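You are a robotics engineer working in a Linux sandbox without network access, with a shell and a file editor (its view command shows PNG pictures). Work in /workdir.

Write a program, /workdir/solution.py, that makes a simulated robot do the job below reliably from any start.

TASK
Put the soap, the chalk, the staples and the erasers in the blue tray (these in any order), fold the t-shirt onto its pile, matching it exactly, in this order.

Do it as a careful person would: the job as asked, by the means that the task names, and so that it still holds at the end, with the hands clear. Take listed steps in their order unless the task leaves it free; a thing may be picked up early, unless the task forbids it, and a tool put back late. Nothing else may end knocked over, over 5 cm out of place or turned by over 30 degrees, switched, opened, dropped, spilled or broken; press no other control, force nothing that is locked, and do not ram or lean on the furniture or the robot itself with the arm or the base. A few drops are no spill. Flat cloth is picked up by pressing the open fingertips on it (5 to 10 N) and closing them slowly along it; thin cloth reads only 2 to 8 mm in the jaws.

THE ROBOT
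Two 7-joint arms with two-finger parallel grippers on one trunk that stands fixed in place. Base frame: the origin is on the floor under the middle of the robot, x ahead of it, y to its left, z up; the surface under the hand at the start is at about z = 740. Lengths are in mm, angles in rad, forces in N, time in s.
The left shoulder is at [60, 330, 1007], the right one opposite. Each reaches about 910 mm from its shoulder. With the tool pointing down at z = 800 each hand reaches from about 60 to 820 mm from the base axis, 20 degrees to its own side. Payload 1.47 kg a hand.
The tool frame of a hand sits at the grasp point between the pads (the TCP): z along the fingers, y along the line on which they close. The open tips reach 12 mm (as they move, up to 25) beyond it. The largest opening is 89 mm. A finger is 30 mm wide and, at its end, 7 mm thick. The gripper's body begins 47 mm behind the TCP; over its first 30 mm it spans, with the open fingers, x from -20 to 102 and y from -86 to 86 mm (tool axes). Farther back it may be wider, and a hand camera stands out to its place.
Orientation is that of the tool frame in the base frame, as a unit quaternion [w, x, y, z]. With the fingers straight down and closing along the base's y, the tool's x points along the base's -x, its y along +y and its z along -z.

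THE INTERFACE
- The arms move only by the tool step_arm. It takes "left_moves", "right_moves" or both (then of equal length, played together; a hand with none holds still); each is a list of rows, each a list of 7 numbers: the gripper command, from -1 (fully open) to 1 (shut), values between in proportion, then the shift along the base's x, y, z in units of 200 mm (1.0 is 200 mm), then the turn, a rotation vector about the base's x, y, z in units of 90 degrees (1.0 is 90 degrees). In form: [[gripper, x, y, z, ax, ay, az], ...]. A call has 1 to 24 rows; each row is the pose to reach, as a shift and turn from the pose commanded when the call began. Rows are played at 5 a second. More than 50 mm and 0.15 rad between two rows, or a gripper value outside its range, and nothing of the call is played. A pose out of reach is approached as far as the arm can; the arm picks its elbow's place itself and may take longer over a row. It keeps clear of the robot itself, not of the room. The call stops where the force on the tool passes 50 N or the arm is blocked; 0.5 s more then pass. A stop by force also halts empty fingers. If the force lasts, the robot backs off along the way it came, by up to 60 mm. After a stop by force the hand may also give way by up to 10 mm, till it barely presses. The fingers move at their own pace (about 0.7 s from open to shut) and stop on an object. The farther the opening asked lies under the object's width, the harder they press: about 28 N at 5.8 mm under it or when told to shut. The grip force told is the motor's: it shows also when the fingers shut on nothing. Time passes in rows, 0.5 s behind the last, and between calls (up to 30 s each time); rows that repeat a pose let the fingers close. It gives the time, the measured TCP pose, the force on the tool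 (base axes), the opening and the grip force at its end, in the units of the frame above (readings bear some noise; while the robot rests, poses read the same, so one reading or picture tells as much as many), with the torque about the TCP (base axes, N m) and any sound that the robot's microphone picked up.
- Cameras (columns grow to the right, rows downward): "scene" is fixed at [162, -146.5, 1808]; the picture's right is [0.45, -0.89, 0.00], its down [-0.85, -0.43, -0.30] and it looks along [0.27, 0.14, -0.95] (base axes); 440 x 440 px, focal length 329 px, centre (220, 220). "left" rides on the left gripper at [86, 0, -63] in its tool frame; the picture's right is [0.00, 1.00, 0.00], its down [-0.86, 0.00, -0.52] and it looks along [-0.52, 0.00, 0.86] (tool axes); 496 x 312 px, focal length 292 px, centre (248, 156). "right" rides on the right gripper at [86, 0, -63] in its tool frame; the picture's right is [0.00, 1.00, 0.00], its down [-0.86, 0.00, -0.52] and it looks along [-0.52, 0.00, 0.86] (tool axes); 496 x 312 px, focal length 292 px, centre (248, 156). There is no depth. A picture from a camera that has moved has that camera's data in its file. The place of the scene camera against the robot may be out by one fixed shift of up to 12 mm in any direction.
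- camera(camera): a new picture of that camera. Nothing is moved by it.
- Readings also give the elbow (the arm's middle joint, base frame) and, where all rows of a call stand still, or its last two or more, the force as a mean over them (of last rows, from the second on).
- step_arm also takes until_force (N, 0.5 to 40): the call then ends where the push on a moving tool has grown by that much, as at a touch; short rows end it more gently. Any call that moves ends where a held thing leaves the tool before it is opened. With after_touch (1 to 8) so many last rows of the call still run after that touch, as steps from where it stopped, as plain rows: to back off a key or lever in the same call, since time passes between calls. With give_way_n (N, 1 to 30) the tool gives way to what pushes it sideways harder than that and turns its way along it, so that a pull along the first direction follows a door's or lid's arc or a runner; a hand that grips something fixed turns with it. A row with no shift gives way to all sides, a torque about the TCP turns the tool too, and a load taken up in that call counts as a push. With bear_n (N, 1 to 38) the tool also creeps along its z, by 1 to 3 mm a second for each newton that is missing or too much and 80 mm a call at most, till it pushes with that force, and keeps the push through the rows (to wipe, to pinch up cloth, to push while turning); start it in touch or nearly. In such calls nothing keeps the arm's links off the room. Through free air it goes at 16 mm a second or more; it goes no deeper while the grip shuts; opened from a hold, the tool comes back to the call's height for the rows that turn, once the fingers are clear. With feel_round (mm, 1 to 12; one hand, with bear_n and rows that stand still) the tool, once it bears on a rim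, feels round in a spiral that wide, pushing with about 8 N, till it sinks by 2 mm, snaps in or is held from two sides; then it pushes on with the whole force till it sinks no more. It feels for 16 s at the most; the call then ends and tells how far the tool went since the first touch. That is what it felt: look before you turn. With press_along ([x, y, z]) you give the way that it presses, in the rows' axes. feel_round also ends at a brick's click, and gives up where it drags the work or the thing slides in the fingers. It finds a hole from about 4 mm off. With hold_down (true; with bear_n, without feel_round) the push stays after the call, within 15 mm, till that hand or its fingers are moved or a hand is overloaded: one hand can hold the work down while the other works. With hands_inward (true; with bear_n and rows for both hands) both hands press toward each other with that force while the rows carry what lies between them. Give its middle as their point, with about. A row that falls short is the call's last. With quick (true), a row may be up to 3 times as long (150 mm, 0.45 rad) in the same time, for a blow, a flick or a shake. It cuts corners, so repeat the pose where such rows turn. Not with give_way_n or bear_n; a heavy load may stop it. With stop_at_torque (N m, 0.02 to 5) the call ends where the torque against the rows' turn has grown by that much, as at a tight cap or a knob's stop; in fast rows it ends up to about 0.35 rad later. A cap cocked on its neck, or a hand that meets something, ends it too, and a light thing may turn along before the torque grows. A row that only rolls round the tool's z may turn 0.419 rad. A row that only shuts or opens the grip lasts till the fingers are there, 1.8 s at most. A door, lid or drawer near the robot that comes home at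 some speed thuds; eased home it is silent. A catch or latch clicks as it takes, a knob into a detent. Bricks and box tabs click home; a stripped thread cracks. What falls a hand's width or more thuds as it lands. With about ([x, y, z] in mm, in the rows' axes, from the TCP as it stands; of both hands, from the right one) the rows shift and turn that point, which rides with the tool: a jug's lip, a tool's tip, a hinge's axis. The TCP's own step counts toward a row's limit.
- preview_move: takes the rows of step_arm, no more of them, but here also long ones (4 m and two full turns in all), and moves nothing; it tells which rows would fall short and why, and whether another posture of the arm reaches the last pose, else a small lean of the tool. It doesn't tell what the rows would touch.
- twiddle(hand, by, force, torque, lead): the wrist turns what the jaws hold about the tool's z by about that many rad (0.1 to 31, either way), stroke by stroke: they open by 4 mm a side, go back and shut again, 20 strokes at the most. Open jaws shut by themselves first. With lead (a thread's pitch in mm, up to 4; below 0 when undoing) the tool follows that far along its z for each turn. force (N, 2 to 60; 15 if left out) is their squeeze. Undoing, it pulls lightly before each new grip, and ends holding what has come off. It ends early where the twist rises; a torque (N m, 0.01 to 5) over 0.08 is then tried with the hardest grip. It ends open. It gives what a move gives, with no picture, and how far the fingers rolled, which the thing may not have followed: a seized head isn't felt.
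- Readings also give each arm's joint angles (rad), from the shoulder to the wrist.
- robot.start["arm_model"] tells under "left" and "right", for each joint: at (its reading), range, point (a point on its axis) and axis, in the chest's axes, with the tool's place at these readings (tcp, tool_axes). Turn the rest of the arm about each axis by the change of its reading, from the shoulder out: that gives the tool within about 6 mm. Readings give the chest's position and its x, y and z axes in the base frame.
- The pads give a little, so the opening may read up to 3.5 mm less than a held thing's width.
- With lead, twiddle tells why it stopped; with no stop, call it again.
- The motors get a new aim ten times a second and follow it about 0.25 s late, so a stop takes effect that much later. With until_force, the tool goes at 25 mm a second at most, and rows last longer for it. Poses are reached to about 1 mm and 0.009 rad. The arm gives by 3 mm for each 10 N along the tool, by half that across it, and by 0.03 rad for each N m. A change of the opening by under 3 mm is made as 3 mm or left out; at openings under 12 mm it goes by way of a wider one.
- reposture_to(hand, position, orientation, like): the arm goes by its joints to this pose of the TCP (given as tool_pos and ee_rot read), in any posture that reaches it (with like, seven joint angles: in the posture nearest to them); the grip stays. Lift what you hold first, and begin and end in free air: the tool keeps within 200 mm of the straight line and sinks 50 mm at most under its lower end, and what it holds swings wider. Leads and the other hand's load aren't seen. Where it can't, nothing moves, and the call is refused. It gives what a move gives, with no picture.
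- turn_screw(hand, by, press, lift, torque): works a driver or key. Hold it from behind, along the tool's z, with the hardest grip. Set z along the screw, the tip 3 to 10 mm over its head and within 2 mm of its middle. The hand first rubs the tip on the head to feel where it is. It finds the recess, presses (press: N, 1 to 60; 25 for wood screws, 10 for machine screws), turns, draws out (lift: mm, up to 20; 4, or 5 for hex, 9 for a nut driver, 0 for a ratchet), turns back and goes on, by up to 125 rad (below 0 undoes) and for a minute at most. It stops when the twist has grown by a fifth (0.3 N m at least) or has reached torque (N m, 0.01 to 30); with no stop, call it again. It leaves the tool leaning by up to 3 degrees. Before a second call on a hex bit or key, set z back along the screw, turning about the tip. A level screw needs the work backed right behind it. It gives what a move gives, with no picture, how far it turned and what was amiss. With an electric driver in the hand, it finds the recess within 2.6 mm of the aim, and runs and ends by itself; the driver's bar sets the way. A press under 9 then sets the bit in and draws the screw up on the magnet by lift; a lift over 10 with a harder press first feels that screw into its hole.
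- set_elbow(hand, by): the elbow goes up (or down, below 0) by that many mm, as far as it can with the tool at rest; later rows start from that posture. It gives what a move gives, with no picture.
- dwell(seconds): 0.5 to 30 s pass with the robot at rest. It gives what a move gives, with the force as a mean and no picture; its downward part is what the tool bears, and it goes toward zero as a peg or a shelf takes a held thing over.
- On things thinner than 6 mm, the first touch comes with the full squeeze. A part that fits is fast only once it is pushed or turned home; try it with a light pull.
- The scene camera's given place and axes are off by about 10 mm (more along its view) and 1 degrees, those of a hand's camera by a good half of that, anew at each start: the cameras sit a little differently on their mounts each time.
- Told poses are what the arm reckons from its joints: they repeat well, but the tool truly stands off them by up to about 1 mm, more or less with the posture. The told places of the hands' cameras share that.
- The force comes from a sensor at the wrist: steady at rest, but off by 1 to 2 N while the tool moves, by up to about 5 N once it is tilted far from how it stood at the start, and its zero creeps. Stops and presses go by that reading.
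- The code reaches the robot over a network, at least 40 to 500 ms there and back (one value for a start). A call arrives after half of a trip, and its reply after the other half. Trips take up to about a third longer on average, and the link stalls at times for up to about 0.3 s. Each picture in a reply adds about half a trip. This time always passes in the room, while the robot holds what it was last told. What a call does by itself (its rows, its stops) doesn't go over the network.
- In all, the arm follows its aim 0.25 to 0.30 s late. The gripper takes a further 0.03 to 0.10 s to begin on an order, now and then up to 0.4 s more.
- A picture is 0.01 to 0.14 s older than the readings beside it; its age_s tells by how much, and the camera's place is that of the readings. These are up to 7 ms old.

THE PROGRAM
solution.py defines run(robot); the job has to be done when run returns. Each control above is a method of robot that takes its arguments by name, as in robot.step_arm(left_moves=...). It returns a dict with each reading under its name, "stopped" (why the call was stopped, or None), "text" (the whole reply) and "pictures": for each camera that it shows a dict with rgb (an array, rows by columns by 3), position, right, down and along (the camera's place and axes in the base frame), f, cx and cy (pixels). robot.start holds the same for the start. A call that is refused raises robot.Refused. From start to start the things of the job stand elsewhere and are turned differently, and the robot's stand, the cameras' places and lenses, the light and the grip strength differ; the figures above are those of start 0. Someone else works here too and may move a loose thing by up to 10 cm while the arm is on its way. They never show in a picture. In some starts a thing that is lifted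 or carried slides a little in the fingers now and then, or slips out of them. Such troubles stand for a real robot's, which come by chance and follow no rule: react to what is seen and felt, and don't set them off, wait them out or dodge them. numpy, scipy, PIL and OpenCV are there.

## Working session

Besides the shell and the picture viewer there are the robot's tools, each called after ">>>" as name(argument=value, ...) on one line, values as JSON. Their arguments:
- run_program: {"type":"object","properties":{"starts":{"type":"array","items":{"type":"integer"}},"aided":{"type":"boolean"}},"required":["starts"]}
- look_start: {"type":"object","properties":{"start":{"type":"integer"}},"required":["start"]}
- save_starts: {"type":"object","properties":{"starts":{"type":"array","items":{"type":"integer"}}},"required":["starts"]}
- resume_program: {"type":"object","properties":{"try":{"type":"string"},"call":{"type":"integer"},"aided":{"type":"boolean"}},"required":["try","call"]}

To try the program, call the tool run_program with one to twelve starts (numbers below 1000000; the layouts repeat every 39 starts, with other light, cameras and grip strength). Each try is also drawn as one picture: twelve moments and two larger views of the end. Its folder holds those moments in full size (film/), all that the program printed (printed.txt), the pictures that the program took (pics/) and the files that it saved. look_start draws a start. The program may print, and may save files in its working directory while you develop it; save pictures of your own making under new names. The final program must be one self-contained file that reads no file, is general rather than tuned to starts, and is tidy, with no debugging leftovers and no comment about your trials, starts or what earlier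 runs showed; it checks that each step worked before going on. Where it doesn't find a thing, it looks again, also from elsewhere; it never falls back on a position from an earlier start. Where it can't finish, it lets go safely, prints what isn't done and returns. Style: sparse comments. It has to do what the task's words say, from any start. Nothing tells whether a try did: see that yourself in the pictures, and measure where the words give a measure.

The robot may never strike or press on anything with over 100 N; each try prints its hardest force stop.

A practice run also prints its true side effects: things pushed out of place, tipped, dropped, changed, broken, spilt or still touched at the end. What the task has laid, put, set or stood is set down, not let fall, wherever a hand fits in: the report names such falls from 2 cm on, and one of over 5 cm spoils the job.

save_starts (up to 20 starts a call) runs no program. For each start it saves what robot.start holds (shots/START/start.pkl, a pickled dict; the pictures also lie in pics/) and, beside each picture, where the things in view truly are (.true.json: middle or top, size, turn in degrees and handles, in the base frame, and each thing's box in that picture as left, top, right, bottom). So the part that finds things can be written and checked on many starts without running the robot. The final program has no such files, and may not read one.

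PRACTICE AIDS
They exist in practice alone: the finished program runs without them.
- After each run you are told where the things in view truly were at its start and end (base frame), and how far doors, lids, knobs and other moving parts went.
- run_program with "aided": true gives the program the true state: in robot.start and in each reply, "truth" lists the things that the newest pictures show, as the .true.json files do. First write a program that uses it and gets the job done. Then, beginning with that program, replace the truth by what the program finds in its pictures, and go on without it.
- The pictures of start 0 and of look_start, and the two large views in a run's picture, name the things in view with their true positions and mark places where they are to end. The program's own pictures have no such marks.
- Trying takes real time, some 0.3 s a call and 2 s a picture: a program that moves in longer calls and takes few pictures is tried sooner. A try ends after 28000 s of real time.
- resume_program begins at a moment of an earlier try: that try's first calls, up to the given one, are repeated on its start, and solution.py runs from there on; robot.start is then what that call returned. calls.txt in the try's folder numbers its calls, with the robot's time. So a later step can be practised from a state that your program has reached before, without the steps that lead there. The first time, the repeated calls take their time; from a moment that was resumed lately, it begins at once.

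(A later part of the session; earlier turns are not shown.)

View /workdir/v/a.png

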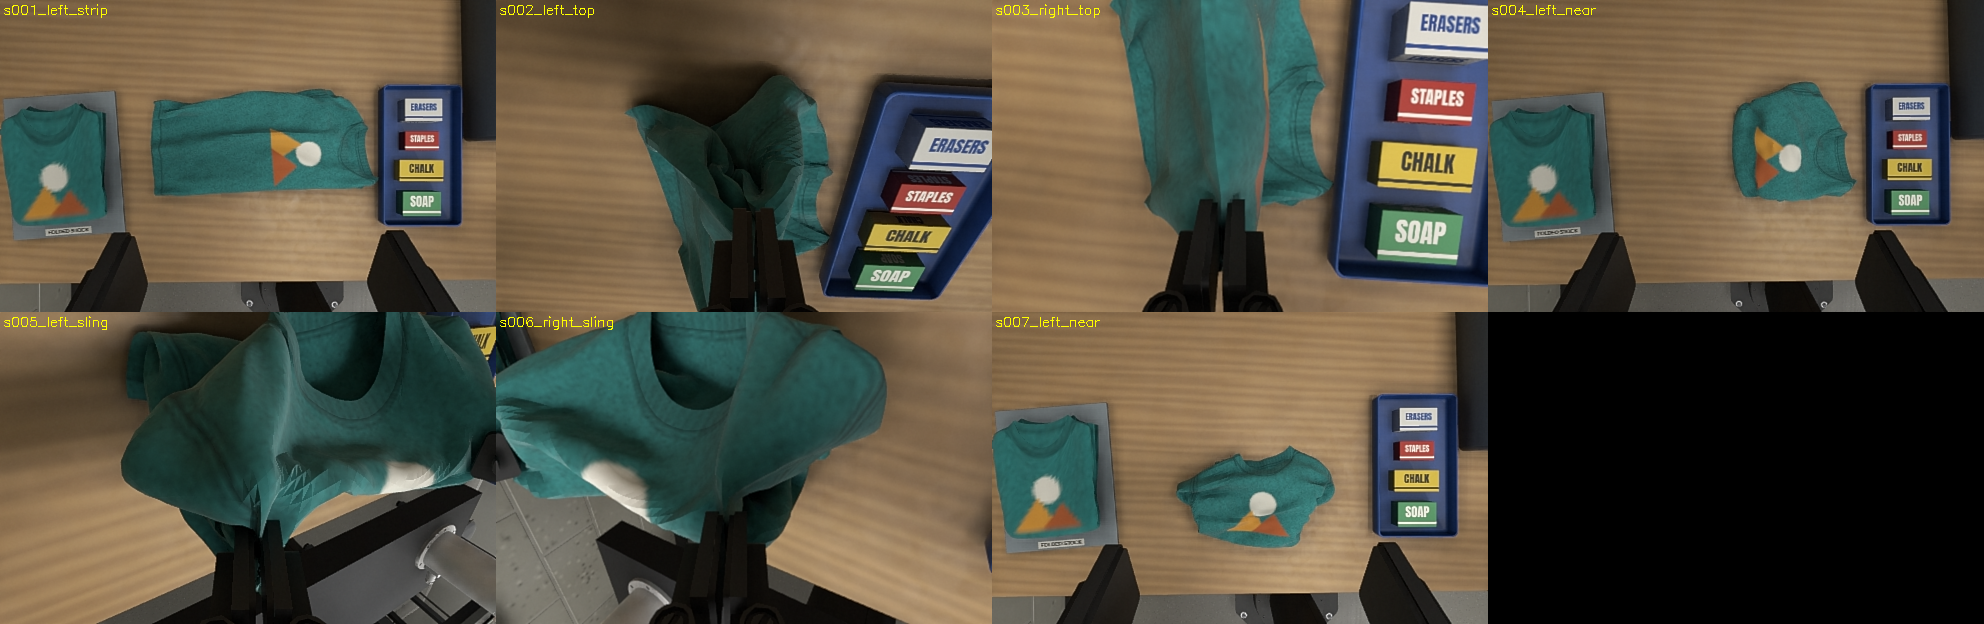

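```bash
cd /workdir; python3 dev/vis.py v/a.png 2.4 8 $(ls runs/009_start*/s*_shoulders.pkl) $(ls runs/008_start*/s*_shoulders.pkl 2>/dev/null) $(for k in 3 7 9 11 18 19 23 37; do ls runs/010_start$k/s*_shoulders.pkl; done | awk 'NR%2==0' | head -22); grep -n "118\|shoulder" runs/009_start3/solution.py | cut -c1-220 | head; ls runs/008_start3
```

```text
260:    two(A,spot(o,i+62),spot(o,i-62),235,400,xend=xend); o=look(A,"shoulders")
264:        i=nearest(o,o.K[4]); two(A,spot(o,i+62),spot(o,i-62),235,400,xend=xend); o=look(A,"shoulders")
calls.txt
film
film.png
log.txt
pics
printed.txt
s001_right_hang.pkl
s002_scene_hung.pkl
s003_left_diag.pkl
s004_scene_hung.pkl
s005_left_side.pkl
s006_scene_hung.pkl
s007_left_hem.pkl
solution.py
```

View /workdir/v/a.png

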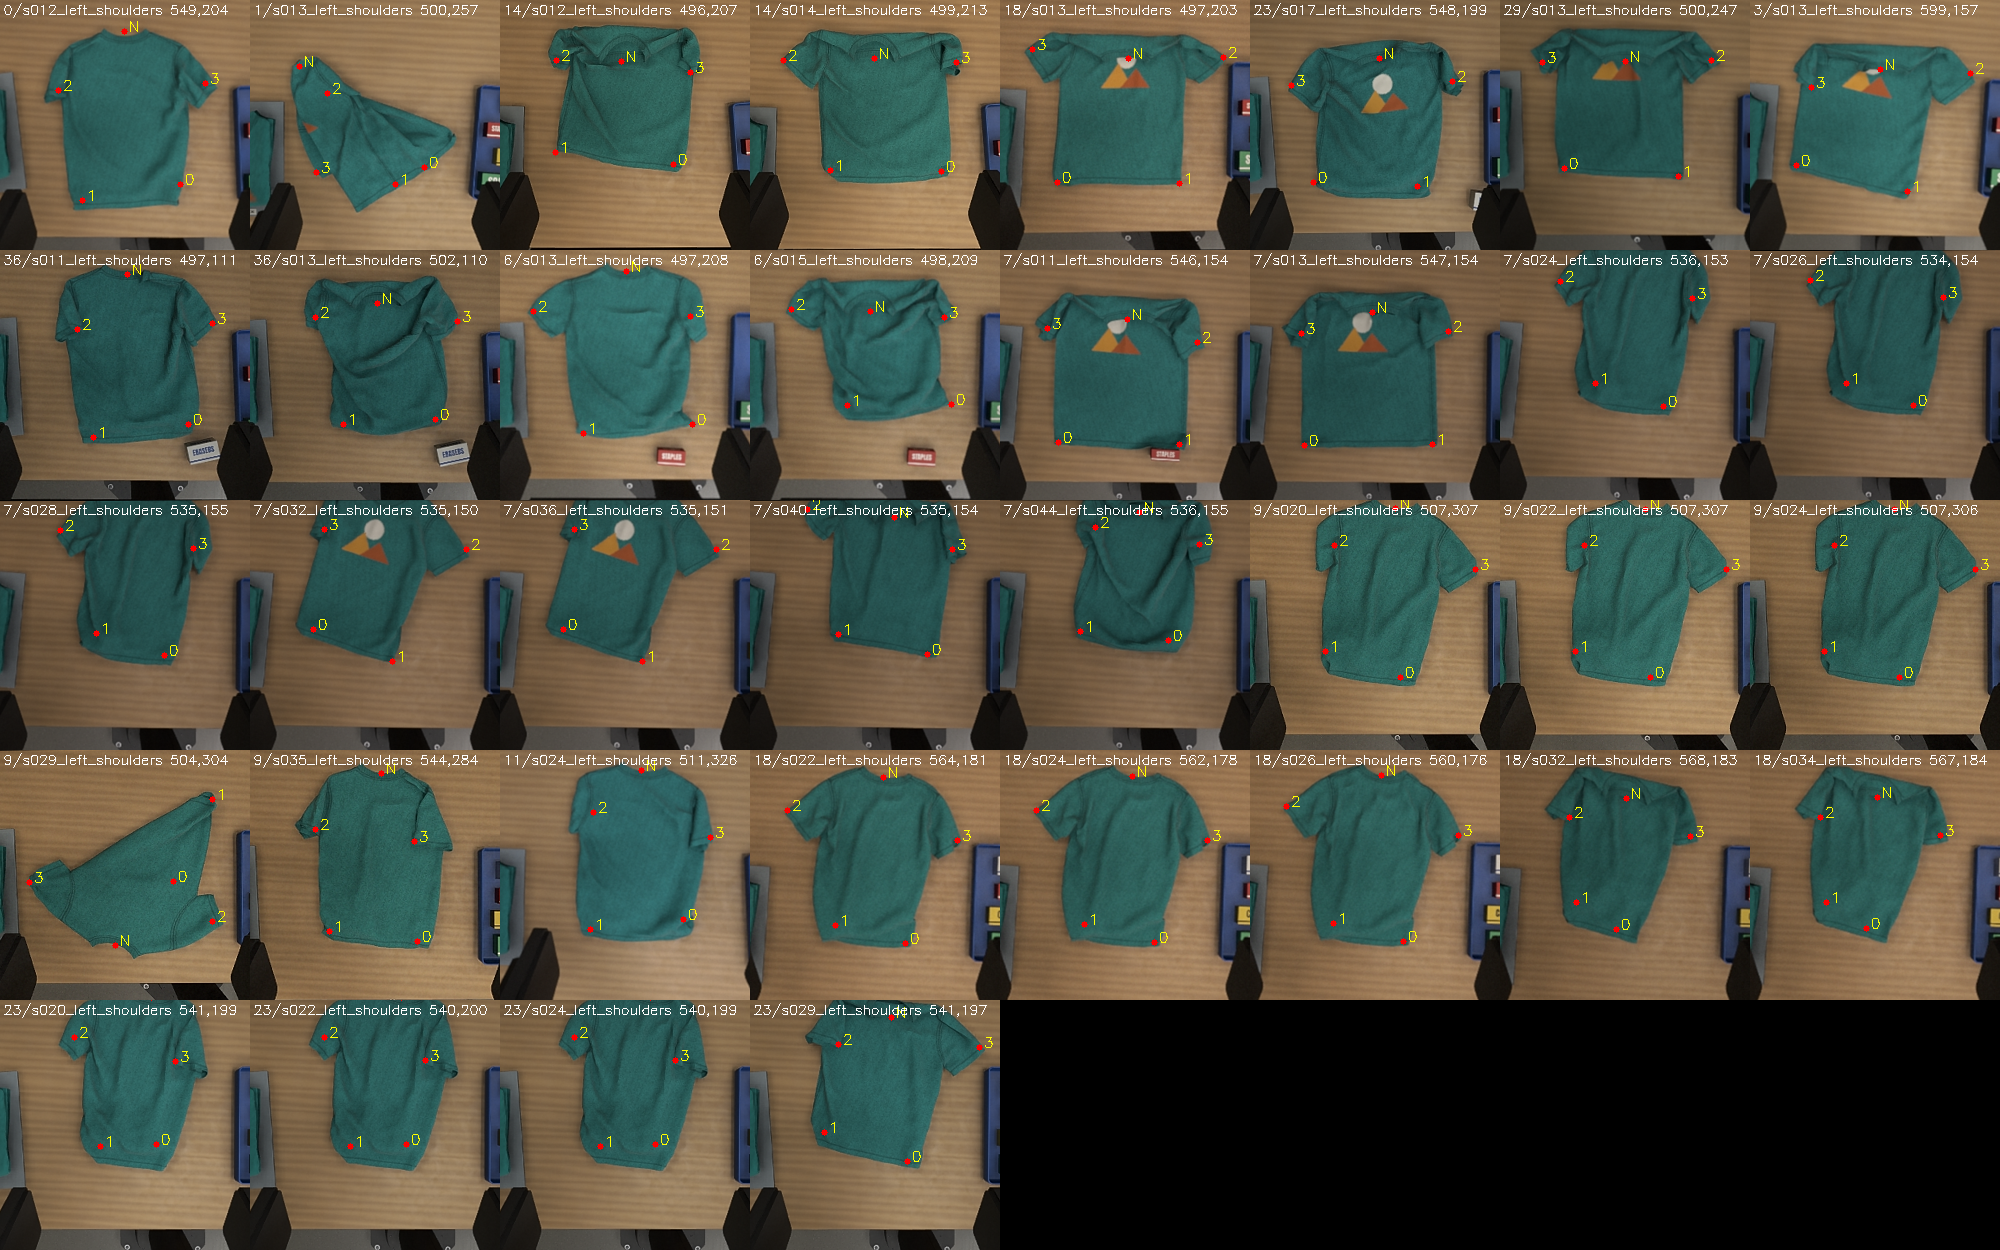

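```bash
cd /workdir; ls; wc -l src/*.py dev/*.py; ls runs
```

```text
__pycache__
dev
pics
runs
shots
solution.py
src
start0
v
    68 src/a_head.py
   136 src/b_arms.py
   190 src/c_see.py
    66 src/d_outline.py
    83 src/e_bench.py
   143 src/f_boxes.py
   145 src/g_hold.py
   144 src/h_spread.py
    80 src/i_fold.py
   108 dev/b2.py
   164 dev/base.py
    34 dev/col.py
    55 dev/common.py
    26 dev/e1.py
    19 dev/e2.py
    26 dev/e3.py
    38 dev/e4.py
    38 dev/e5.py
   180 dev/e6.py
    33 dev/instr.py
    25 dev/kin.py
    17 dev/m.py
    25 dev/mock.py
    20 dev/run1.py
    10 dev/sheet.py
    18 dev/state.py
    28 dev/t1.py
    13 dev/t2.py
    26 dev/t3.py
    17 dev/t4.py
    11 dev/t5.py
    20 dev/t6.py
    25 dev/vis.py
  2031 total
002_start1
004_start0
005_start0
005_start1
005_start2
005_start3
006_start17
006_start2
006_start4
006_start7
007_start15
008_start0
008_start1
008_start14
008_start18
008_start19
008_start23
008_start29
008_start3
008_start36
008_start6
008_start7
008_start9
009_start0
009_start1
009_start14
009_start18
009_start19
009_start23
009_start29
009_start3
009_start36
009_start6
009_start7
009_start9
010_start0
010_start1
010_start11
010_start14
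010_start17
010_start18
010_start19
010_start23
010_start3
010_start37
010_start7
010_start9
011_start23
012_start23
013_start23
014_start23
015_start23
```

```bash
cd /workdir; cat src/a_head.py src/b_arms.py src/c_see.py
```

```text
"""Puts four boxes into the blue tray, then spreads, folds and stacks the t-shirt.

Lengths are in mm and angles in rad, in the base frame.
"""
import cv2
import numpy as np
from scipy import ndimage as ndi
from scipy.optimize import least_squares
from scipy.spatial.transform import Rotation as Rot

HANDS = ("left", "right")
SIDE = {"left": 1, "right": -1}
SHOULDER = {"left": np.array([60.0, 330, 1007]), "right": np.array([60.0, -330, 1007])}
EASY_POSTURE = [0.2, -0.3, 0, 1.6, 0, 1.3, 0]
TIP = 24.0  # shut fingertips beyond the TCP
WRIST_REACH = 628.0
TABLE = 740.0

BOXES = {"soap": (72, 46, 28), "chalk": (84, 40, 24), "staples": (64, 36, 26), "erasers": (70, 42, 30)}
TRAY = (270, 150, 30)
FOLDED = (229, 189, 21)
PILE_TOP = TABLE + 50


class Failed(Exception):
    """A step that could not be done."""


# ---------------------------------------------------------------- geometry

def wrap(a):
    return (a + np.pi) % (2 * np.pi) - np.pi


def nearest_half_turn(a, ref):
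    return ref + wrap(2 * (a - ref)) / 2


def at(xy, z):
    return np.array([xy[0], xy[1], z], float)


def unit(a):
    return np.array([np.cos(a), np.sin(a)])


def angle(v):
    return float(np.arctan2(v[1], v[0]))


def norm(v):
    return float(np.linalg.norm(v))


def hat(v):
    return np.asarray(v, float) / max(norm(v), 1e-9)


def perp(v):
    return np.array([-v[1], v[0]])


def cuboid(centre, yaw, size, foot):
    u = unit(yaw)
    return np.array([at(centre + i * u * size[0] / 2 + j * perp(u) * size[1] / 2, foot + k * size[2])
                     for k in (0, 1) for i, j in ((1, 1), (-1, 1), (-1, -1), (1, -1))])


# ---------------------------------------------------------------- moving

def bearing(hand, p):
    return angle(np.asarray(p[:2]) - SHOULDER[hand][:2])


def radius(hand, p):
    return norm(np.asarray(p[:2]) - SHOULDER[hand][:2])


def orient(yaw, tilt=0.0, toward=None):
    """Fingers down, camera on the side yaw, then the fingertips swung by tilt toward a heading."""
    axis = at(perp(unit(yaw if toward is None else toward)), 0)
    return Rot.from_rotvec(-tilt * axis) * Rot.from_euler("z", yaw) * Rot.from_quat([1, 0, 0, 0])


def in_reach(hand, tip, turn):
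    z = turn.apply([0, 0, 1.0])
    wrist = np.asarray(tip) - (247 + TIP) * z - SHOULDER[hand]
    along = wrist @ z
    return np.hypot(along, norm(wrist - along * z) - 76) < WRIST_REACH


def upright(hand, tip, yaw):
    """The pose at tip that leans no more than the arm's reach demands."""
    for tilt in np.arange(0, 1.2, 0.02):
        turn = orient(yaw, tilt, bearing(hand, tip))
        if in_reach(hand, tip, turn):
            break
    return np.array(tip, float), turn


def level_grasp(hand, tip, yaw, freedom):
    """The yaw and tilt nearest to the wish at which both fingertips meet the table, or None."""
    options = []
    for change in np.arange(-freedom, freedom + 0.01, 0.1):
        outward = np.cos(yaw + change - bearing(hand, tip)) > 0
        for tilt in np.arange(0, 0.8, 0.04) if outward else -np.arange(0, 0.4, 0.04):
            if in_reach(hand, tip, orient(yaw + change, tilt)):
                options.append((abs(change) + 1.2 * abs(tilt), yaw + change, tilt))
                break
    return min(options)[1:] if options else None


def subdivide(keys, steps):
    """Rows between the keys, so that no entry changes by more than its step."""
    keys = np.array(keys, float)
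    rows = []
    for a, b in zip(keys[:-1], keys[1:]):
        n = max(1, int(np.ceil(np.max(abs(b - a) / steps))))
        rows += [a + (b - a) * k / n for k in range(1, n + 1)]
    return rows


class Arms:
    """Moves the hands through waypoints (fingertip, orientation, opening); None keeps the former value."""

    def __init__(self, robot):
        self.robot, self.state = robot, robot.start
        self.gap = {hand: 89.0 for hand in HANDS}
        self.sync()

    def sync(self):
        self.tcp = {h: np.array(self.state[h + "_tool_pos"], float) for h in HANDS}
        self.turn = {h: Rot.from_quat(np.roll(self.state[h + "_ee_rot"], -1)) for h in HANDS}

    def tip(self, hand):
        return self.tcp[hand] + self.turn[hand].apply([0, 0, TIP])

    def opening(self, hand):
        return self.state[hand + "_opening"]

    def go(self, routes, step=46.0, pause=0, **options):
        """Tells whether the whole way was played."""
        now = {h: (self.tip(h), self.turn[h], self.gap[h]) for h in routes}
        rows = {h: [] for h in routes}
        for k in range(max(map(len, routes.values()))):
            goal, n = {}, 1
            for h, route in routes.items():
                wish = tuple(route[min(k, len(route) - 1)]) + (None,) * 2
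                goal[h] = tuple(old if new is None else new for old, new in zip(now[h], wish))
                swing = (goal[h][1] * now[h][1].inv()).magnitude()
                n = max(n, int(np.ceil((norm(goal[h][0] - now[h][0]) + TIP * swing) / step)), int(np.ceil(swing / 0.145)))
            for h in routes:
                (p, start, _), (q, end, gap) = now[h], goal[h]
                for f in np.arange(1, n + 1) / n:
                    turn = Rot.from_rotvec((end * start.inv()).as_rotvec() * f) * start
                    rows[h].append((p + f * (q - p) - turn.apply([0, 0, TIP]), turn, gap))
            now = goal
        return self.play({h: r + r[-1:] * pause for h, r in rows.items()}, options)

    def play(self, rows, options):
        for first in range(0, max(map(len, rows.values())), 24):
            moves = {}
            for h in rows:
                part = rows[h][first:first + 24]
                moves[h + "_moves"] = [[float(v) for v in (np.clip(1 - gap / 44.5, -1, 1), *(p - self.tcp[h]) / 200,
                                                           *(turn * self.turn[h].inv()).as_rotvec() / (np.pi / 2))]
                                       for p, turn, gap in part]
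                self.tcp[h], self.turn[h], self.gap[h] = part[-1]
            try:
                self.state = self.robot.step_arm(**moves, **options)
                cut_short = self.state["stopped"] or "out of reach" in self.state["text"]
            except self.robot.Refused:
                cut_short = True
            if cut_short or options:
                self.sync()
            if cut_short:
                return False
        return True

    def grip(self, hands, gap, **options):
        return self.go({h: [(None, None, gap)] for h in hands}, **options)

    def rise(self, hands, z):
        low = [h for h in hands if self.tip(h)[2] < z - 5]
        return not low or self.go({h: [(at(self.tip(h), z),)] for h in low})

    def reposture(self, hand, tip, turn):
        try:
            self.state = self.robot.reposture_to(
                hand=hand, position=[float(v) for v in tip - turn.apply([0, 0, TIP])],
                orientation=[float(v) for v in np.roll(turn.as_quat(), 1)], like=EASY_POSTURE)
        except self.robot.Refused:
            return False
        self.sync()
        return not self.state["stopped"]

    def is_cramped(self, hand):
        joints = self.state[hand + "_joint angles"]
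        return abs(joints[2]) > 1.1 or abs(joints[4]) > 1.4 or joints[5] < 0.3

    def picture(self, hand):
        return self.robot.camera(camera=hand)["pictures"][hand]


# ---------------------------------------------------------------- seeing

def remount(picture, mount):
    """The picture with its camera's place corrected by a small shift and turn in the camera's axes."""
    axes = np.array([picture["right"], picture["down"], picture["along"]], float).T
    turned = axes @ Rot.from_rotvec(mount[3:]).as_matrix()
    return dict(picture, position=picture["position"] + axes @ mount[:3],
                right=turned[:, 0], down=turned[:, 1], along=turned[:, 2])


def project(picture, points):
    d = np.asarray(points, float) - picture["position"]
    depth = np.maximum(d @ picture["along"], 1.0)
    return np.stack([picture["cx"] + picture["f"] * (d @ picture["right"]) / depth,
                     picture["cy"] + picture["f"] * (d @ picture["down"]) / depth], -1)


def disc(radius):
    n = 2 * int(round(radius)) + 1
    return cv2.getStructuringElement(cv2.MORPH_ELLIPSE, (n, n))


class TopView:
    """A picture laid onto a level plane, with colours taken relative to the table's wood."""

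    def __init__(self, picture, centre, half, z=TABLE + 5, step=2.0):
        self.picture, self.z, self.step = picture, z, step
        half = np.broadcast_to(half, 2)
        self.origin = np.asarray(centre[:2], float) - half
        self.xy = self.origin + step * np.stack(np.meshgrid(*[np.arange(2 * h / step) for h in half], indexing="ij"), -1)
        rgb = cv2.GaussianBlur(picture["rgb"].astype(np.float32), (0, 0), 0.7) + 4
        r, g, b = np.log(rgb).transpose(2, 0, 1)
        tone = np.dstack([r - g, b - g, g])
        wood = (r - g > 0.1) & (r - g < 0.5) & (b - g < -0.15) & (b - g > -0.6) & (g > 3.8)
        tone -= np.median(tone[wood], axis=0) if wood.sum() > 2000 else np.float32([0.22, -0.34, 4.7])
        fingers = (tone[..., 2] < -0.8) & (tone[..., 0] > -0.33) & (tone[..., 1] < 0.5)
        fingers[:int(0.62 * len(fingers))] = False
        clear = ~ndi.binary_dilation(ndi.binary_opening(fingers, disc(4)), iterations=2)
        uv = project(picture, np.dstack([self.xy, np.full(self.xy.shape[:2], z)])).astype(np.float32) - 0.5
        self.seen = cv2.remap(clear.astype(np.uint8), uv, None, cv2.INTER_NEAREST) > 0
        self.red, self.blue, self.light = cv2.remap(tone, uv, None, cv2.INTER_LINEAR).transpose(2, 0, 1)

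    def colour(self, name):
        r, b, light = self.red, self.blue, self.light
        return self.seen & {
            "wood": lambda: (abs(r) < 0.1) & (abs(b) < 0.13) & (light > -0.9),
            "teal": lambda: (r < -0.42) & (b > -0.2 * r - 0.02) & (b < 0.48),
            "orange": lambda: (r > 0.04) & (b < -0.12) & (r - b > 0.4),
            "white": lambda: (r > -0.32) & (r < -0.09) & (b > 0.14) & (b < 0.45) & (light > -0.2),
            "blue": lambda: (b > 0.55) & (r < -0.25),
            "soap": lambda: (r < -0.3) & (b < 0.12),
            "chalk": lambda: (b < -0.2) & (r < 0.0) & (r > -0.3),
            "staples": lambda: (r > 0.2) & (b > 0.0),
        }[name]()

    def onto(self, points):
        """Where points in space appear on the plane."""
        eye = self.picture["position"]
        d = np.asarray(points, float) - eye
        return eye[:2] + d[..., :2] * (self.z - eye[2]) / d[..., 2:]

    def raised(self, xy, z):
        """Where something that appears at xy lies if its height is z."""
        eye = self.picture["position"]
        return eye[:2] + (xy - eye[:2]) * (z - eye[2]) / (self.z - eye[2])

    def area_of(self, corners):
        cells = np.round((self.onto(corners) - self.origin)[:, ::-1] / self.step).astype(np.int32)
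        return cv2.fillConvexPoly(np.zeros(self.seen.shape, np.uint8), cv2.convexHull(cells), 1) > 0

    def blobs(self, mask, least, gap=0.0):
        """Connected parts of at least so many square mm, largest first."""
        mask = mask.astype(np.uint8)
        if gap:
            mask = cv2.morphologyEx(mask, cv2.MORPH_CLOSE, disc(gap / 2 / self.step))
        labels, _ = ndi.label(cv2.morphologyEx(mask, cv2.MORPH_OPEN, disc(max(1, 2 / self.step))))
        areas = np.bincount(labels.ravel())[1:] * self.step ** 2
        return [labels == i + 1 for i in np.argsort(-areas) if areas[i] >= least]

    def is_cut(self, blob):
        return bool((ndi.binary_dilation(blob, iterations=2) & ~ndi.binary_erosion(self.seen)).any())


class Solid:
    """The block of a given size whose outline best fits a blob."""

    WAYS = np.array([unit(a) for a in np.arange(32) * np.pi / 16]).T

    def __init__(self, view, blob, size, foot, rounded=0.0):
        points = view.xy[blob]
        extent = (points @ self.WAYS).max(0) + view.step / 2
        _, (w, h), degrees = cv2.minAreaRect(points.astype(np.float32))
        guess = [*view.raised(points.mean(0), foot + size[2] / 2), np.radians(degrees + (90 if h > w else 0))]

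        core = (size[0] - 2 * rounded, size[1] - 2 * rounded, size[2])

        def misfit(q):
            beyond = view.onto(cuboid(q[:2], q[2], core, foot)) @ self.WAYS + rounded - extent
            top, whole = beyond[4:].max(0), beyond.max(0)  # a shaded side may be missing from the blob
            return np.where(abs(top) < abs(whole), top, whole)

        fit = least_squares(misfit, guess, loss="soft_l1", f_scale=2.0, x_scale=[1, 1, 0.02])
        self.centre, self.yaw = fit.x[:2], nearest_half_turn(fit.x[2], 0.0)
        self.size, self.foot, self.error = size, foot, float(np.sqrt(np.mean(fit.fun ** 2)))
        self.axis = unit(self.yaw)

    def corners(self, margin=0.0):
        size = (self.size[0] + 2 * margin, self.size[1] + 2 * margin, self.size[2])
        return cuboid(self.centre, self.yaw, size, self.foot)

    def local(self, points):
        return (np.asarray(points)[..., :2] - self.centre) @ np.array([self.axis, perp(self.axis)]).T


def find_box(view, name):
    """The box of that name, lying on any of its faces, or None."""
    a, b, c = BOXES[name]
    found = []
    for blob in view.blobs(view.colour("white" if name == "erasers" else name), 500, gap=14):
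        if blob.sum() * view.step ** 2 > 9000 or view.is_cut(blob):
            continue
        if name == "erasers" and (view.blue[ndi.binary_fill_holes(blob)] > 0.42).mean() < 0.02:
            continue
        for size, doubt in (((a, b, c), 0.0), ((a, c, b), 0.7), ((b, c, a), 1.0)):
            box = Solid(view, blob, size, TABLE)
            found.append((box.error + doubt, box))
    error, box = min(found, key=lambda f: f[0], default=(np.inf, None))
    return box if error < 5.5 else None


def find_tray(view):
    for blob in view.blobs(view.colour("blue"), 15000, gap=8):
        tray = Solid(view, blob, TRAY, TABLE, rounded=12)
        if tray.error < 7 and not view.is_cut(blob):
            return tray
    return None


def find_print(view, cloth):
    """The middle of the printed sun and the way from the hills to it (toward the collar), or None."""
    suns = view.blobs(view.colour("white") & cloth, 500)
    hills = view.colour("orange") & cloth
    if not suns or hills.sum() * view.step ** 2 < 900:
        return None
    sun = view.xy[suns[0]].mean(0)
    return sun, hat(sun - view.xy[hills].mean(0))


def find_pile(view):
    """The stack of folded shirts, its axis pointing to the collars, or None."""
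    for blob in view.blobs(view.colour("teal") | view.colour("orange"), 25000, gap=8):
        blob = ndi.binary_fill_holes(blob)
        pile = Solid(view, blob, (FOLDED[0] + 4, FOLDED[1], 15), PILE_TOP - 22, rounded=35)
        mark = find_print(view, blob)
        if mark and pile.error < 11 and not view.is_cut(blob):
            pile.axis = pile.axis * np.sign(pile.axis @ mark[1])
            pile.yaw = angle(pile.axis)
            return pile
    return None


def find_table_edge(view):
    """The least x at which the table is seen."""
    wood = view.blobs(view.colour("wood"), 0)[0]
    first = view.xy[wood.argmax(0)[wood.any(0)], 0]
    return float(np.percentile(view.raised(first, TABLE)[:, 0], 12))


def fit_mount(sightings):
    """How the hand's camera sits off its told place, from things seen in several pictures.

    A sighting is (name, picture, the thing's middle as that picture alone gives it).
    """
    names = sorted({name for name, _, _ in sightings})
    pixels = [project(picture, point) for _, picture, point in sightings]
    spread = np.array([4.0] * 3 + [0.007] * 3)

    def misfit(q):
        places = dict(zip(names, q[6:].reshape(-1, 2)))
        errors = [project(remount(picture, q[:6] * spread), at(places[name], point[2])) - pixel
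                  for (name, picture, point), pixel in zip(sightings, pixels)]
        return np.concatenate([np.ravel(errors) / 0.4, q[:6] / 2])

    guess = [np.mean([point[:2] for n, _, point in sightings if n == name], axis=0) for name in names]
    q = np.concatenate([np.zeros(6), np.ravel(guess)])
    for loss in ("soft_l1", "cauchy"):
        q = least_squares(misfit, q, loss=loss, f_scale=2.0).x
    return q[:6] * spread
```

```bash
cd /workdir; cat src/d_outline.py src/e_bench.py src/f_boxes.py
```

```text
class Outline:
    """The shirt as it lies: its rim every 2 mm anticlockwise, the outward normals and its print."""

    def __init__(self, view, cloth):
        self.view, self.cloth = view, cloth
        self.points = view.xy[cloth]
        self.centre, self.area = self.points.mean(0), cloth.sum() * view.step ** 2
        cells = max(cv2.findContours(cloth.astype(np.uint8), cv2.RETR_EXTERNAL, cv2.CHAIN_APPROX_NONE)[0], key=len)[:, 0]
        rim = ndi.gaussian_filter1d(view.xy[cells[:, 1], cells[:, 0]], 1.5, axis=0, mode="wrap")
        if np.sum(rim[:, 0] * np.roll(rim[:, 1], -1) - rim[:, 1] * np.roll(rim[:, 0], -1)) < 0:
            rim = rim[::-1]
        rim = np.vstack([rim, rim[:1]])
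        length = np.r_[0, np.cumsum(np.linalg.norm(np.diff(rim, axis=0), axis=1))]
        self.rim = np.stack([np.interp(np.arange(0, length[-1], 2.0), length, rim[:, k]) for k in (0, 1)], 1)
        way = np.roll(self.rim, -7, 0) - np.roll(self.rim, 7, 0)
        self.normal = np.stack([way[:, 1], -way[:, 0]], 1) / np.linalg.norm(way, axis=1)[:, None]
        self.mark = find_print(view, cloth)
        self.face_up = (view.colour("orange") & cloth).sum() * view.step ** 2 > 500

    def point(self, i):
        return self.rim[i % len(self.rim)]

    def farthest(self, p):
        return int(np.argmax(np.linalg.norm(self.rim - p, axis=1)))

    def closest(self, p):
        return int(np.argmin(np.linalg.norm(self.rim - p, axis=1)))

    def frame(self, origin, up):
        """The cloth's points as distances along up and to the left of it."""
        return ((self.points - origin) @ np.array([up, perp(up)]).T).T

    def end_of(self, origin, way):
        """The last point of cloth on the line through origin."""
        along, aside = self.frame(origin, way)
        on_line = abs(aside) < 6
        if not on_line.any():
            raise Failed("the shirt does not lie where it was laid")
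        return origin + way * along[on_line].max()

    def collar(self):
        """The rim index of the middle of the neck's notch, and how unlike a notch it is."""
        rim = self.rim @ [1, 1j]
        i, k = np.arange(len(rim))[:, None], np.arange(21, 33)

        def on(j):
            return rim[j % len(rim)]

        a, b = on(i - k), on(i + k)
        chord = (b - a) / abs(b - a)
        traits = [(abs(b - a) - 103) / 6]
        traits += [(((on(i + j * k // 2) - a) / chord).imag - depth) / 2.5 for j, depth in ((-1, 8.5), (0, 11.5), (1, 8.5))]
        for n in (8, 30):
            traits += [(np.angle((on(i + k + n) - b) / chord) - 0.52) / 0.15, (np.angle((a - on(i - k - n)) / chord) + 0.52) / 0.15]
        unlike = np.sqrt(np.mean(np.square(traits), axis=0)).min(1)
        return int(unlike.argmin()), float(unlike.min())


def find_shirt(view, pile):
    teal = view.colour("teal") | view.colour("orange")
    if pile:
        teal &= ~view.area_of(cuboid(pile.centre, pile.yaw, (FOLDED[0] + 36, FOLDED[1] + 26, 42), PILE_TOP - 42))
    blobs = view.blobs(teal, 9000, gap=6)
    return Outline(view, ndi.binary_fill_holes(blobs[0])) if blobs else None


# ---------------------------------------------------------------- the workplace

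PARK = {"left": (np.array([400.0, 450, 1000]), orient(0, 0.1)),
        "right": (np.array([400.0, -330, 1000]), orient(0.2, 0.1))}
CAMERA = np.array([86.0, 0, -63 - TIP])  # from the fingertips, in the tool's axes
CAMERA_TILT = 0.544


class Bench:
    """The arms, their cameras and where the tray, the pile and the table's edge are."""

    def __init__(self, robot):
        self.arms = Arms(robot)
        self.mount = {hand: np.zeros(6) for hand in HANDS}
        self.tray = self.pile = self.edge = None

    def picture(self, hand):
        return remount(self.arms.picture(hand), self.mount[hand])

    def park(self, hand):
        self.arms.rise([hand], 860)
        self.settle({hand: PARK[hand]})

    def settle(self, poses):
        """Brings empty hands to poses in free air, in an easy posture."""
        arms = self.arms
        routes = {h: [(at(arms.tip(h), max(arms.tip(h)[2], 840)),), (*pose, 89)] for h, pose in poses.items()}
        arrived = arms.go(routes)
        for h, pose in poses.items():
            if arms.is_cramped(h) or not arrived:
                arms.rise([h], 950)
                arms.reposture(h, *pose)
        if not arrived:
            arms.grip(poses, 89)

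    def look_down(self, xy, z=1320, yaw=0.0):
        """A picture straight down from the left hand, with the right one out of the way."""
        turn = orient(yaw, CAMERA_TILT)
        eye = at(xy, z)
        while not in_reach("left", eye - turn.apply(CAMERA), turn):
            eye += 10 * hat(SHOULDER["left"] - eye)
        self.settle({"left": (eye - turn.apply(CAMERA), turn), "right": PARK["right"]})
        return self.picture("left")

    @staticmethod
    def overview(picture):
        return TopView(picture, (520, 220), (400, 680), z=TABLE + 15, step=1.5)

    def survey(self):
        for hand, y in (("left", 250), ("right", -250)):
            self.arms.reposture(hand, np.array([450.0, y, 1030]), orient(0, 0.3))
        first = self.look_down((450, 220), 1330)
        view = self.overview(first)
        boxes = [box.centre for box in (find_box(view, name) for name in BOXES) if box]
        x, y = np.mean(boxes, axis=0) if boxes else (380, 220)
        pictures = [first,
                    self.look_down((x + 50, y - 20), 1280, np.pi / 2),
                    self.look_down((x + 110, y + 340), 1220),
                    self.look_down((x + 110, y - 260), 1250),
                    self.look_down((x + 50, y), 1200, -np.pi / 2)]
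        sightings = []
        for picture in pictures:
            view = self.overview(picture)
            for name in BOXES:
                box = find_box(view, name)
                if box:
                    sightings.append((name, picture, at(box.centre, TABLE + box.size[2] / 2)))
        if sightings:
            self.mount["left"] = fit_mount(sightings)
        views = [self.overview(remount(picture, self.mount["left"])) for picture in pictures]
        self.edge = min(map(find_table_edge, views))
        self.pile = find_pile(views[2]) or self.search(find_pile, (x + 150, y + 350))
        self.tray = find_tray(views[3]) or self.search(find_tray, (x + 150, y - 300))

    def search(self, find, xy, z=1280):
        """Looks for a thing from above xy, then from places around it."""
        for shift in ((0, 0), (-80, 0), (0, 150), (0, -150), (120, 0)):
            thing = find(self.overview(self.look_down(np.add(xy, shift), z)))
            if thing:
                return thing
        return None


# ---------------------------------------------------------------- the boxes

CARRY_HEIGHT = TABLE + 48
FINGER_ROOM = 17.0


def in_tray(tray, box):
    return bool((abs(tray.local(box.corners())) < np.array(TRAY[:2]) / 2 + 2).all())


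def free_slot(tray, box, others):
    """The nearest place in the tray where the box fits crosswise, with room for the fingers."""
    rims = [np.linspace(c[k], c[(k + 1) % 4], 12) for c in (tray.local(o.corners()) for o in others) for k in range(4)]
    taken = np.vstack(rims) if rims else np.full((1, 2), 1e4)
    half = np.array([box.size[1], box.size[0]]) / 2
    inner = np.array(TRAY[:2]) / 2 - 3
    slots = []
    for a in np.arange(-110, 111, 2.0):
        for b in (0, -12, 12, -22, 22):
            walls = inner - np.abs([a, b]) - half + [0, 10]
            room = min(walls.min(), (abs(taken - [a, b]) - half + [0, 8]).max(1).min())
            slots.append((-min(room, FINGER_ROOM), a + abs(b), a, b))
    lack, _, a, b = min(slots)
    if -lack < 9:
        raise Failed("no room is left in the tray")
    return tray.centre + a * tray.axis + b * perp(tray.axis)


def box_grasp(hand, box, slot, tray):
    """Yaws for taking and setting down, and one tilt with which both are in reach, or None."""
    across = -SIDE[hand] * np.pi / 2
    take, put = nearest_half_turn(box.yaw, across), nearest_half_turn(tray.yaw + np.pi / 2, across)
    for tilt in np.arange(0, 0.5, 0.05):
        if all(in_reach(hand, at(xy, TABLE + 5), orient(yaw, tilt)) for xy, yaw in ((box.centre, take), (slot, put))):
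            return take, put, tilt
    return None


def close_look(bench, hand, name, around):
    return find_box(TopView(bench.picture(hand), around, 220, z=TABLE + 15, step=1.0), name)


def take_box(bench, hand, name, box, slot):
    """Grips the box, following it if it is moved meanwhile. Returns it as last seen, or None."""
    arms = bench.arms
    for _ in range(5):
        grasp = box_grasp(hand, box, slot, bench.tray)
        if not grasp:
            return None
        yaw, _, tilt = grasp
        turn = orient(yaw, tilt)
        goal = at(box.centre, TABLE + 7 + 15 * np.sin(tilt))
        if not arms.go({hand: [(goal - turn.apply([0, 0, 100]), turn, 89)]}):
            return None
        seen = close_look(bench, hand, name, box.centre)
        if not seen:
            arms.go({hand: [(at(box.centre, TABLE + 240), orient(yaw, 0.15))]})
            box = close_look(bench, hand, name, box.centre)
            if not box:
                return None
            continue
        moved, box = norm(seen.centre - box.centre) > 25 or abs(np.sin(seen.yaw - box.yaw)) > 0.3, seen
        if moved:
            continue
        turn = orient(nearest_half_turn(box.yaw, yaw), tilt)
        goal = at(box.centre, goal[2])
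        arms.go({hand: [(goal - turn.apply([0, 0, box.size[2] + 8]), turn, box.size[1] + 30)]})
        if arms.go({hand: [(goal,)]}, until_force=8):
            arms.grip([hand], 0)
            if abs(arms.opening(hand) - box.size[1]) < 6:
                return box
            arms.grip([hand], max(box.size[1], arms.opening(hand)) + 20)
        arms.rise([hand], TABLE + 100)
    return None


def set_down(arms, hand, z, width):
    arms.go({hand: [(at(arms.tip(hand), z),)]}, until_force=5)
    arms.grip([hand], width + 10)
    arms.rise([hand], TABLE + 110)


def stow_box(bench, name, box, others):
    """Carries one box, low over the table, into the tray. Returns where it was left there, or None."""
    arms, tray = bench.arms, bench.tray
    slot = free_slot(tray, box, others)
    grasps = {h: box_grasp(h, box, slot, tray) for h in HANDS}
    able = [h for h in HANDS if grasps[h]]
    if not able:
        raise Failed(f"the {name} is out of reach")
    hand = min(able, key=lambda h: grasps[h][2] + max(radius(h, box.centre), radius(h, slot)) / 1000)
    bench.park("left" if hand == "right" else "right")
    arms.go({hand: [upright(hand, at((arms.tip(hand)[:2] + box.centre) / 2, 940), grasps[hand][0] / 2)]})
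    box = take_box(bench, hand, name, box, slot)
    if not box:
        arms.rise([hand], TABLE + 150)
        return None
    start, take = arms.tip(hand), arms.turn[hand]
    _, yaw, tilt = box_grasp(hand, box, slot, tray) or grasps[hand]
    z = CARRY_HEIGHT + start[2] - TABLE - 7
    corner = (start[0], min(start[1], slot[1] + 130))
    carried = arms.go({hand: [(at(start, z),), (at(corner, z),), (at(slot, z), orient(yaw, tilt))]})
    if arms.opening(hand) < box.size[1] - 8:
        arms.rise([hand], TABLE + 150)
        return None
    view = TopView(bench.picture(hand), slot, 150, z=TABLE + 4, step=1.0)
    if not carried or (view.colour("wood") & view.area_of(tray.corners(-12)[:4])).sum() > 600:
        arms.go({hand: [(at(corner, z), take), (at(start, z),)]})
        set_down(arms, hand, start[2] - 2, box.size[1])
        return None
    set_down(arms, hand, start[2] + 1, box.size[1])
    box.centre, box.yaw = slot, yaw
    return box


def look_for_boxes(bench):
    tray = bench.tray
    row = np.array([bench.edge + 190, tray.centre[1]])
    boxes = {}
    for shift in ((0, 110), (0, 380), (-90, 60), (-90, 330), (150, 200), (0, 560)):
        view = bench.overview(bench.look_down(row + shift, 1300))
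        bench.tray = find_tray(view) or bench.tray
        boxes.update({name: find_box(view, name) for name in BOXES if not boxes.get(name)})
        if all(boxes.values()):
            break
    return {name: box for name, box in boxes.items() if box}


def stow_boxes(bench):
    """Returns the names of the boxes that are not seen in the tray in the end."""
    for attempt in range(9):
        boxes = look_for_boxes(bench)
        stowed = {name: box for name, box in boxes.items() if in_tray(bench.tray, box)}
        if len(stowed) == len(boxes) or attempt == 8:
            break
        for name in sorted(set(boxes) - set(stowed), key=lambda n: -boxes[n].centre[1]):
            placed = stow_box(bench, name, boxes[name], list(stowed.values()))
            if not placed:
                break
            stowed[name] = placed
    return [name for name in BOXES if name not in stowed]
```

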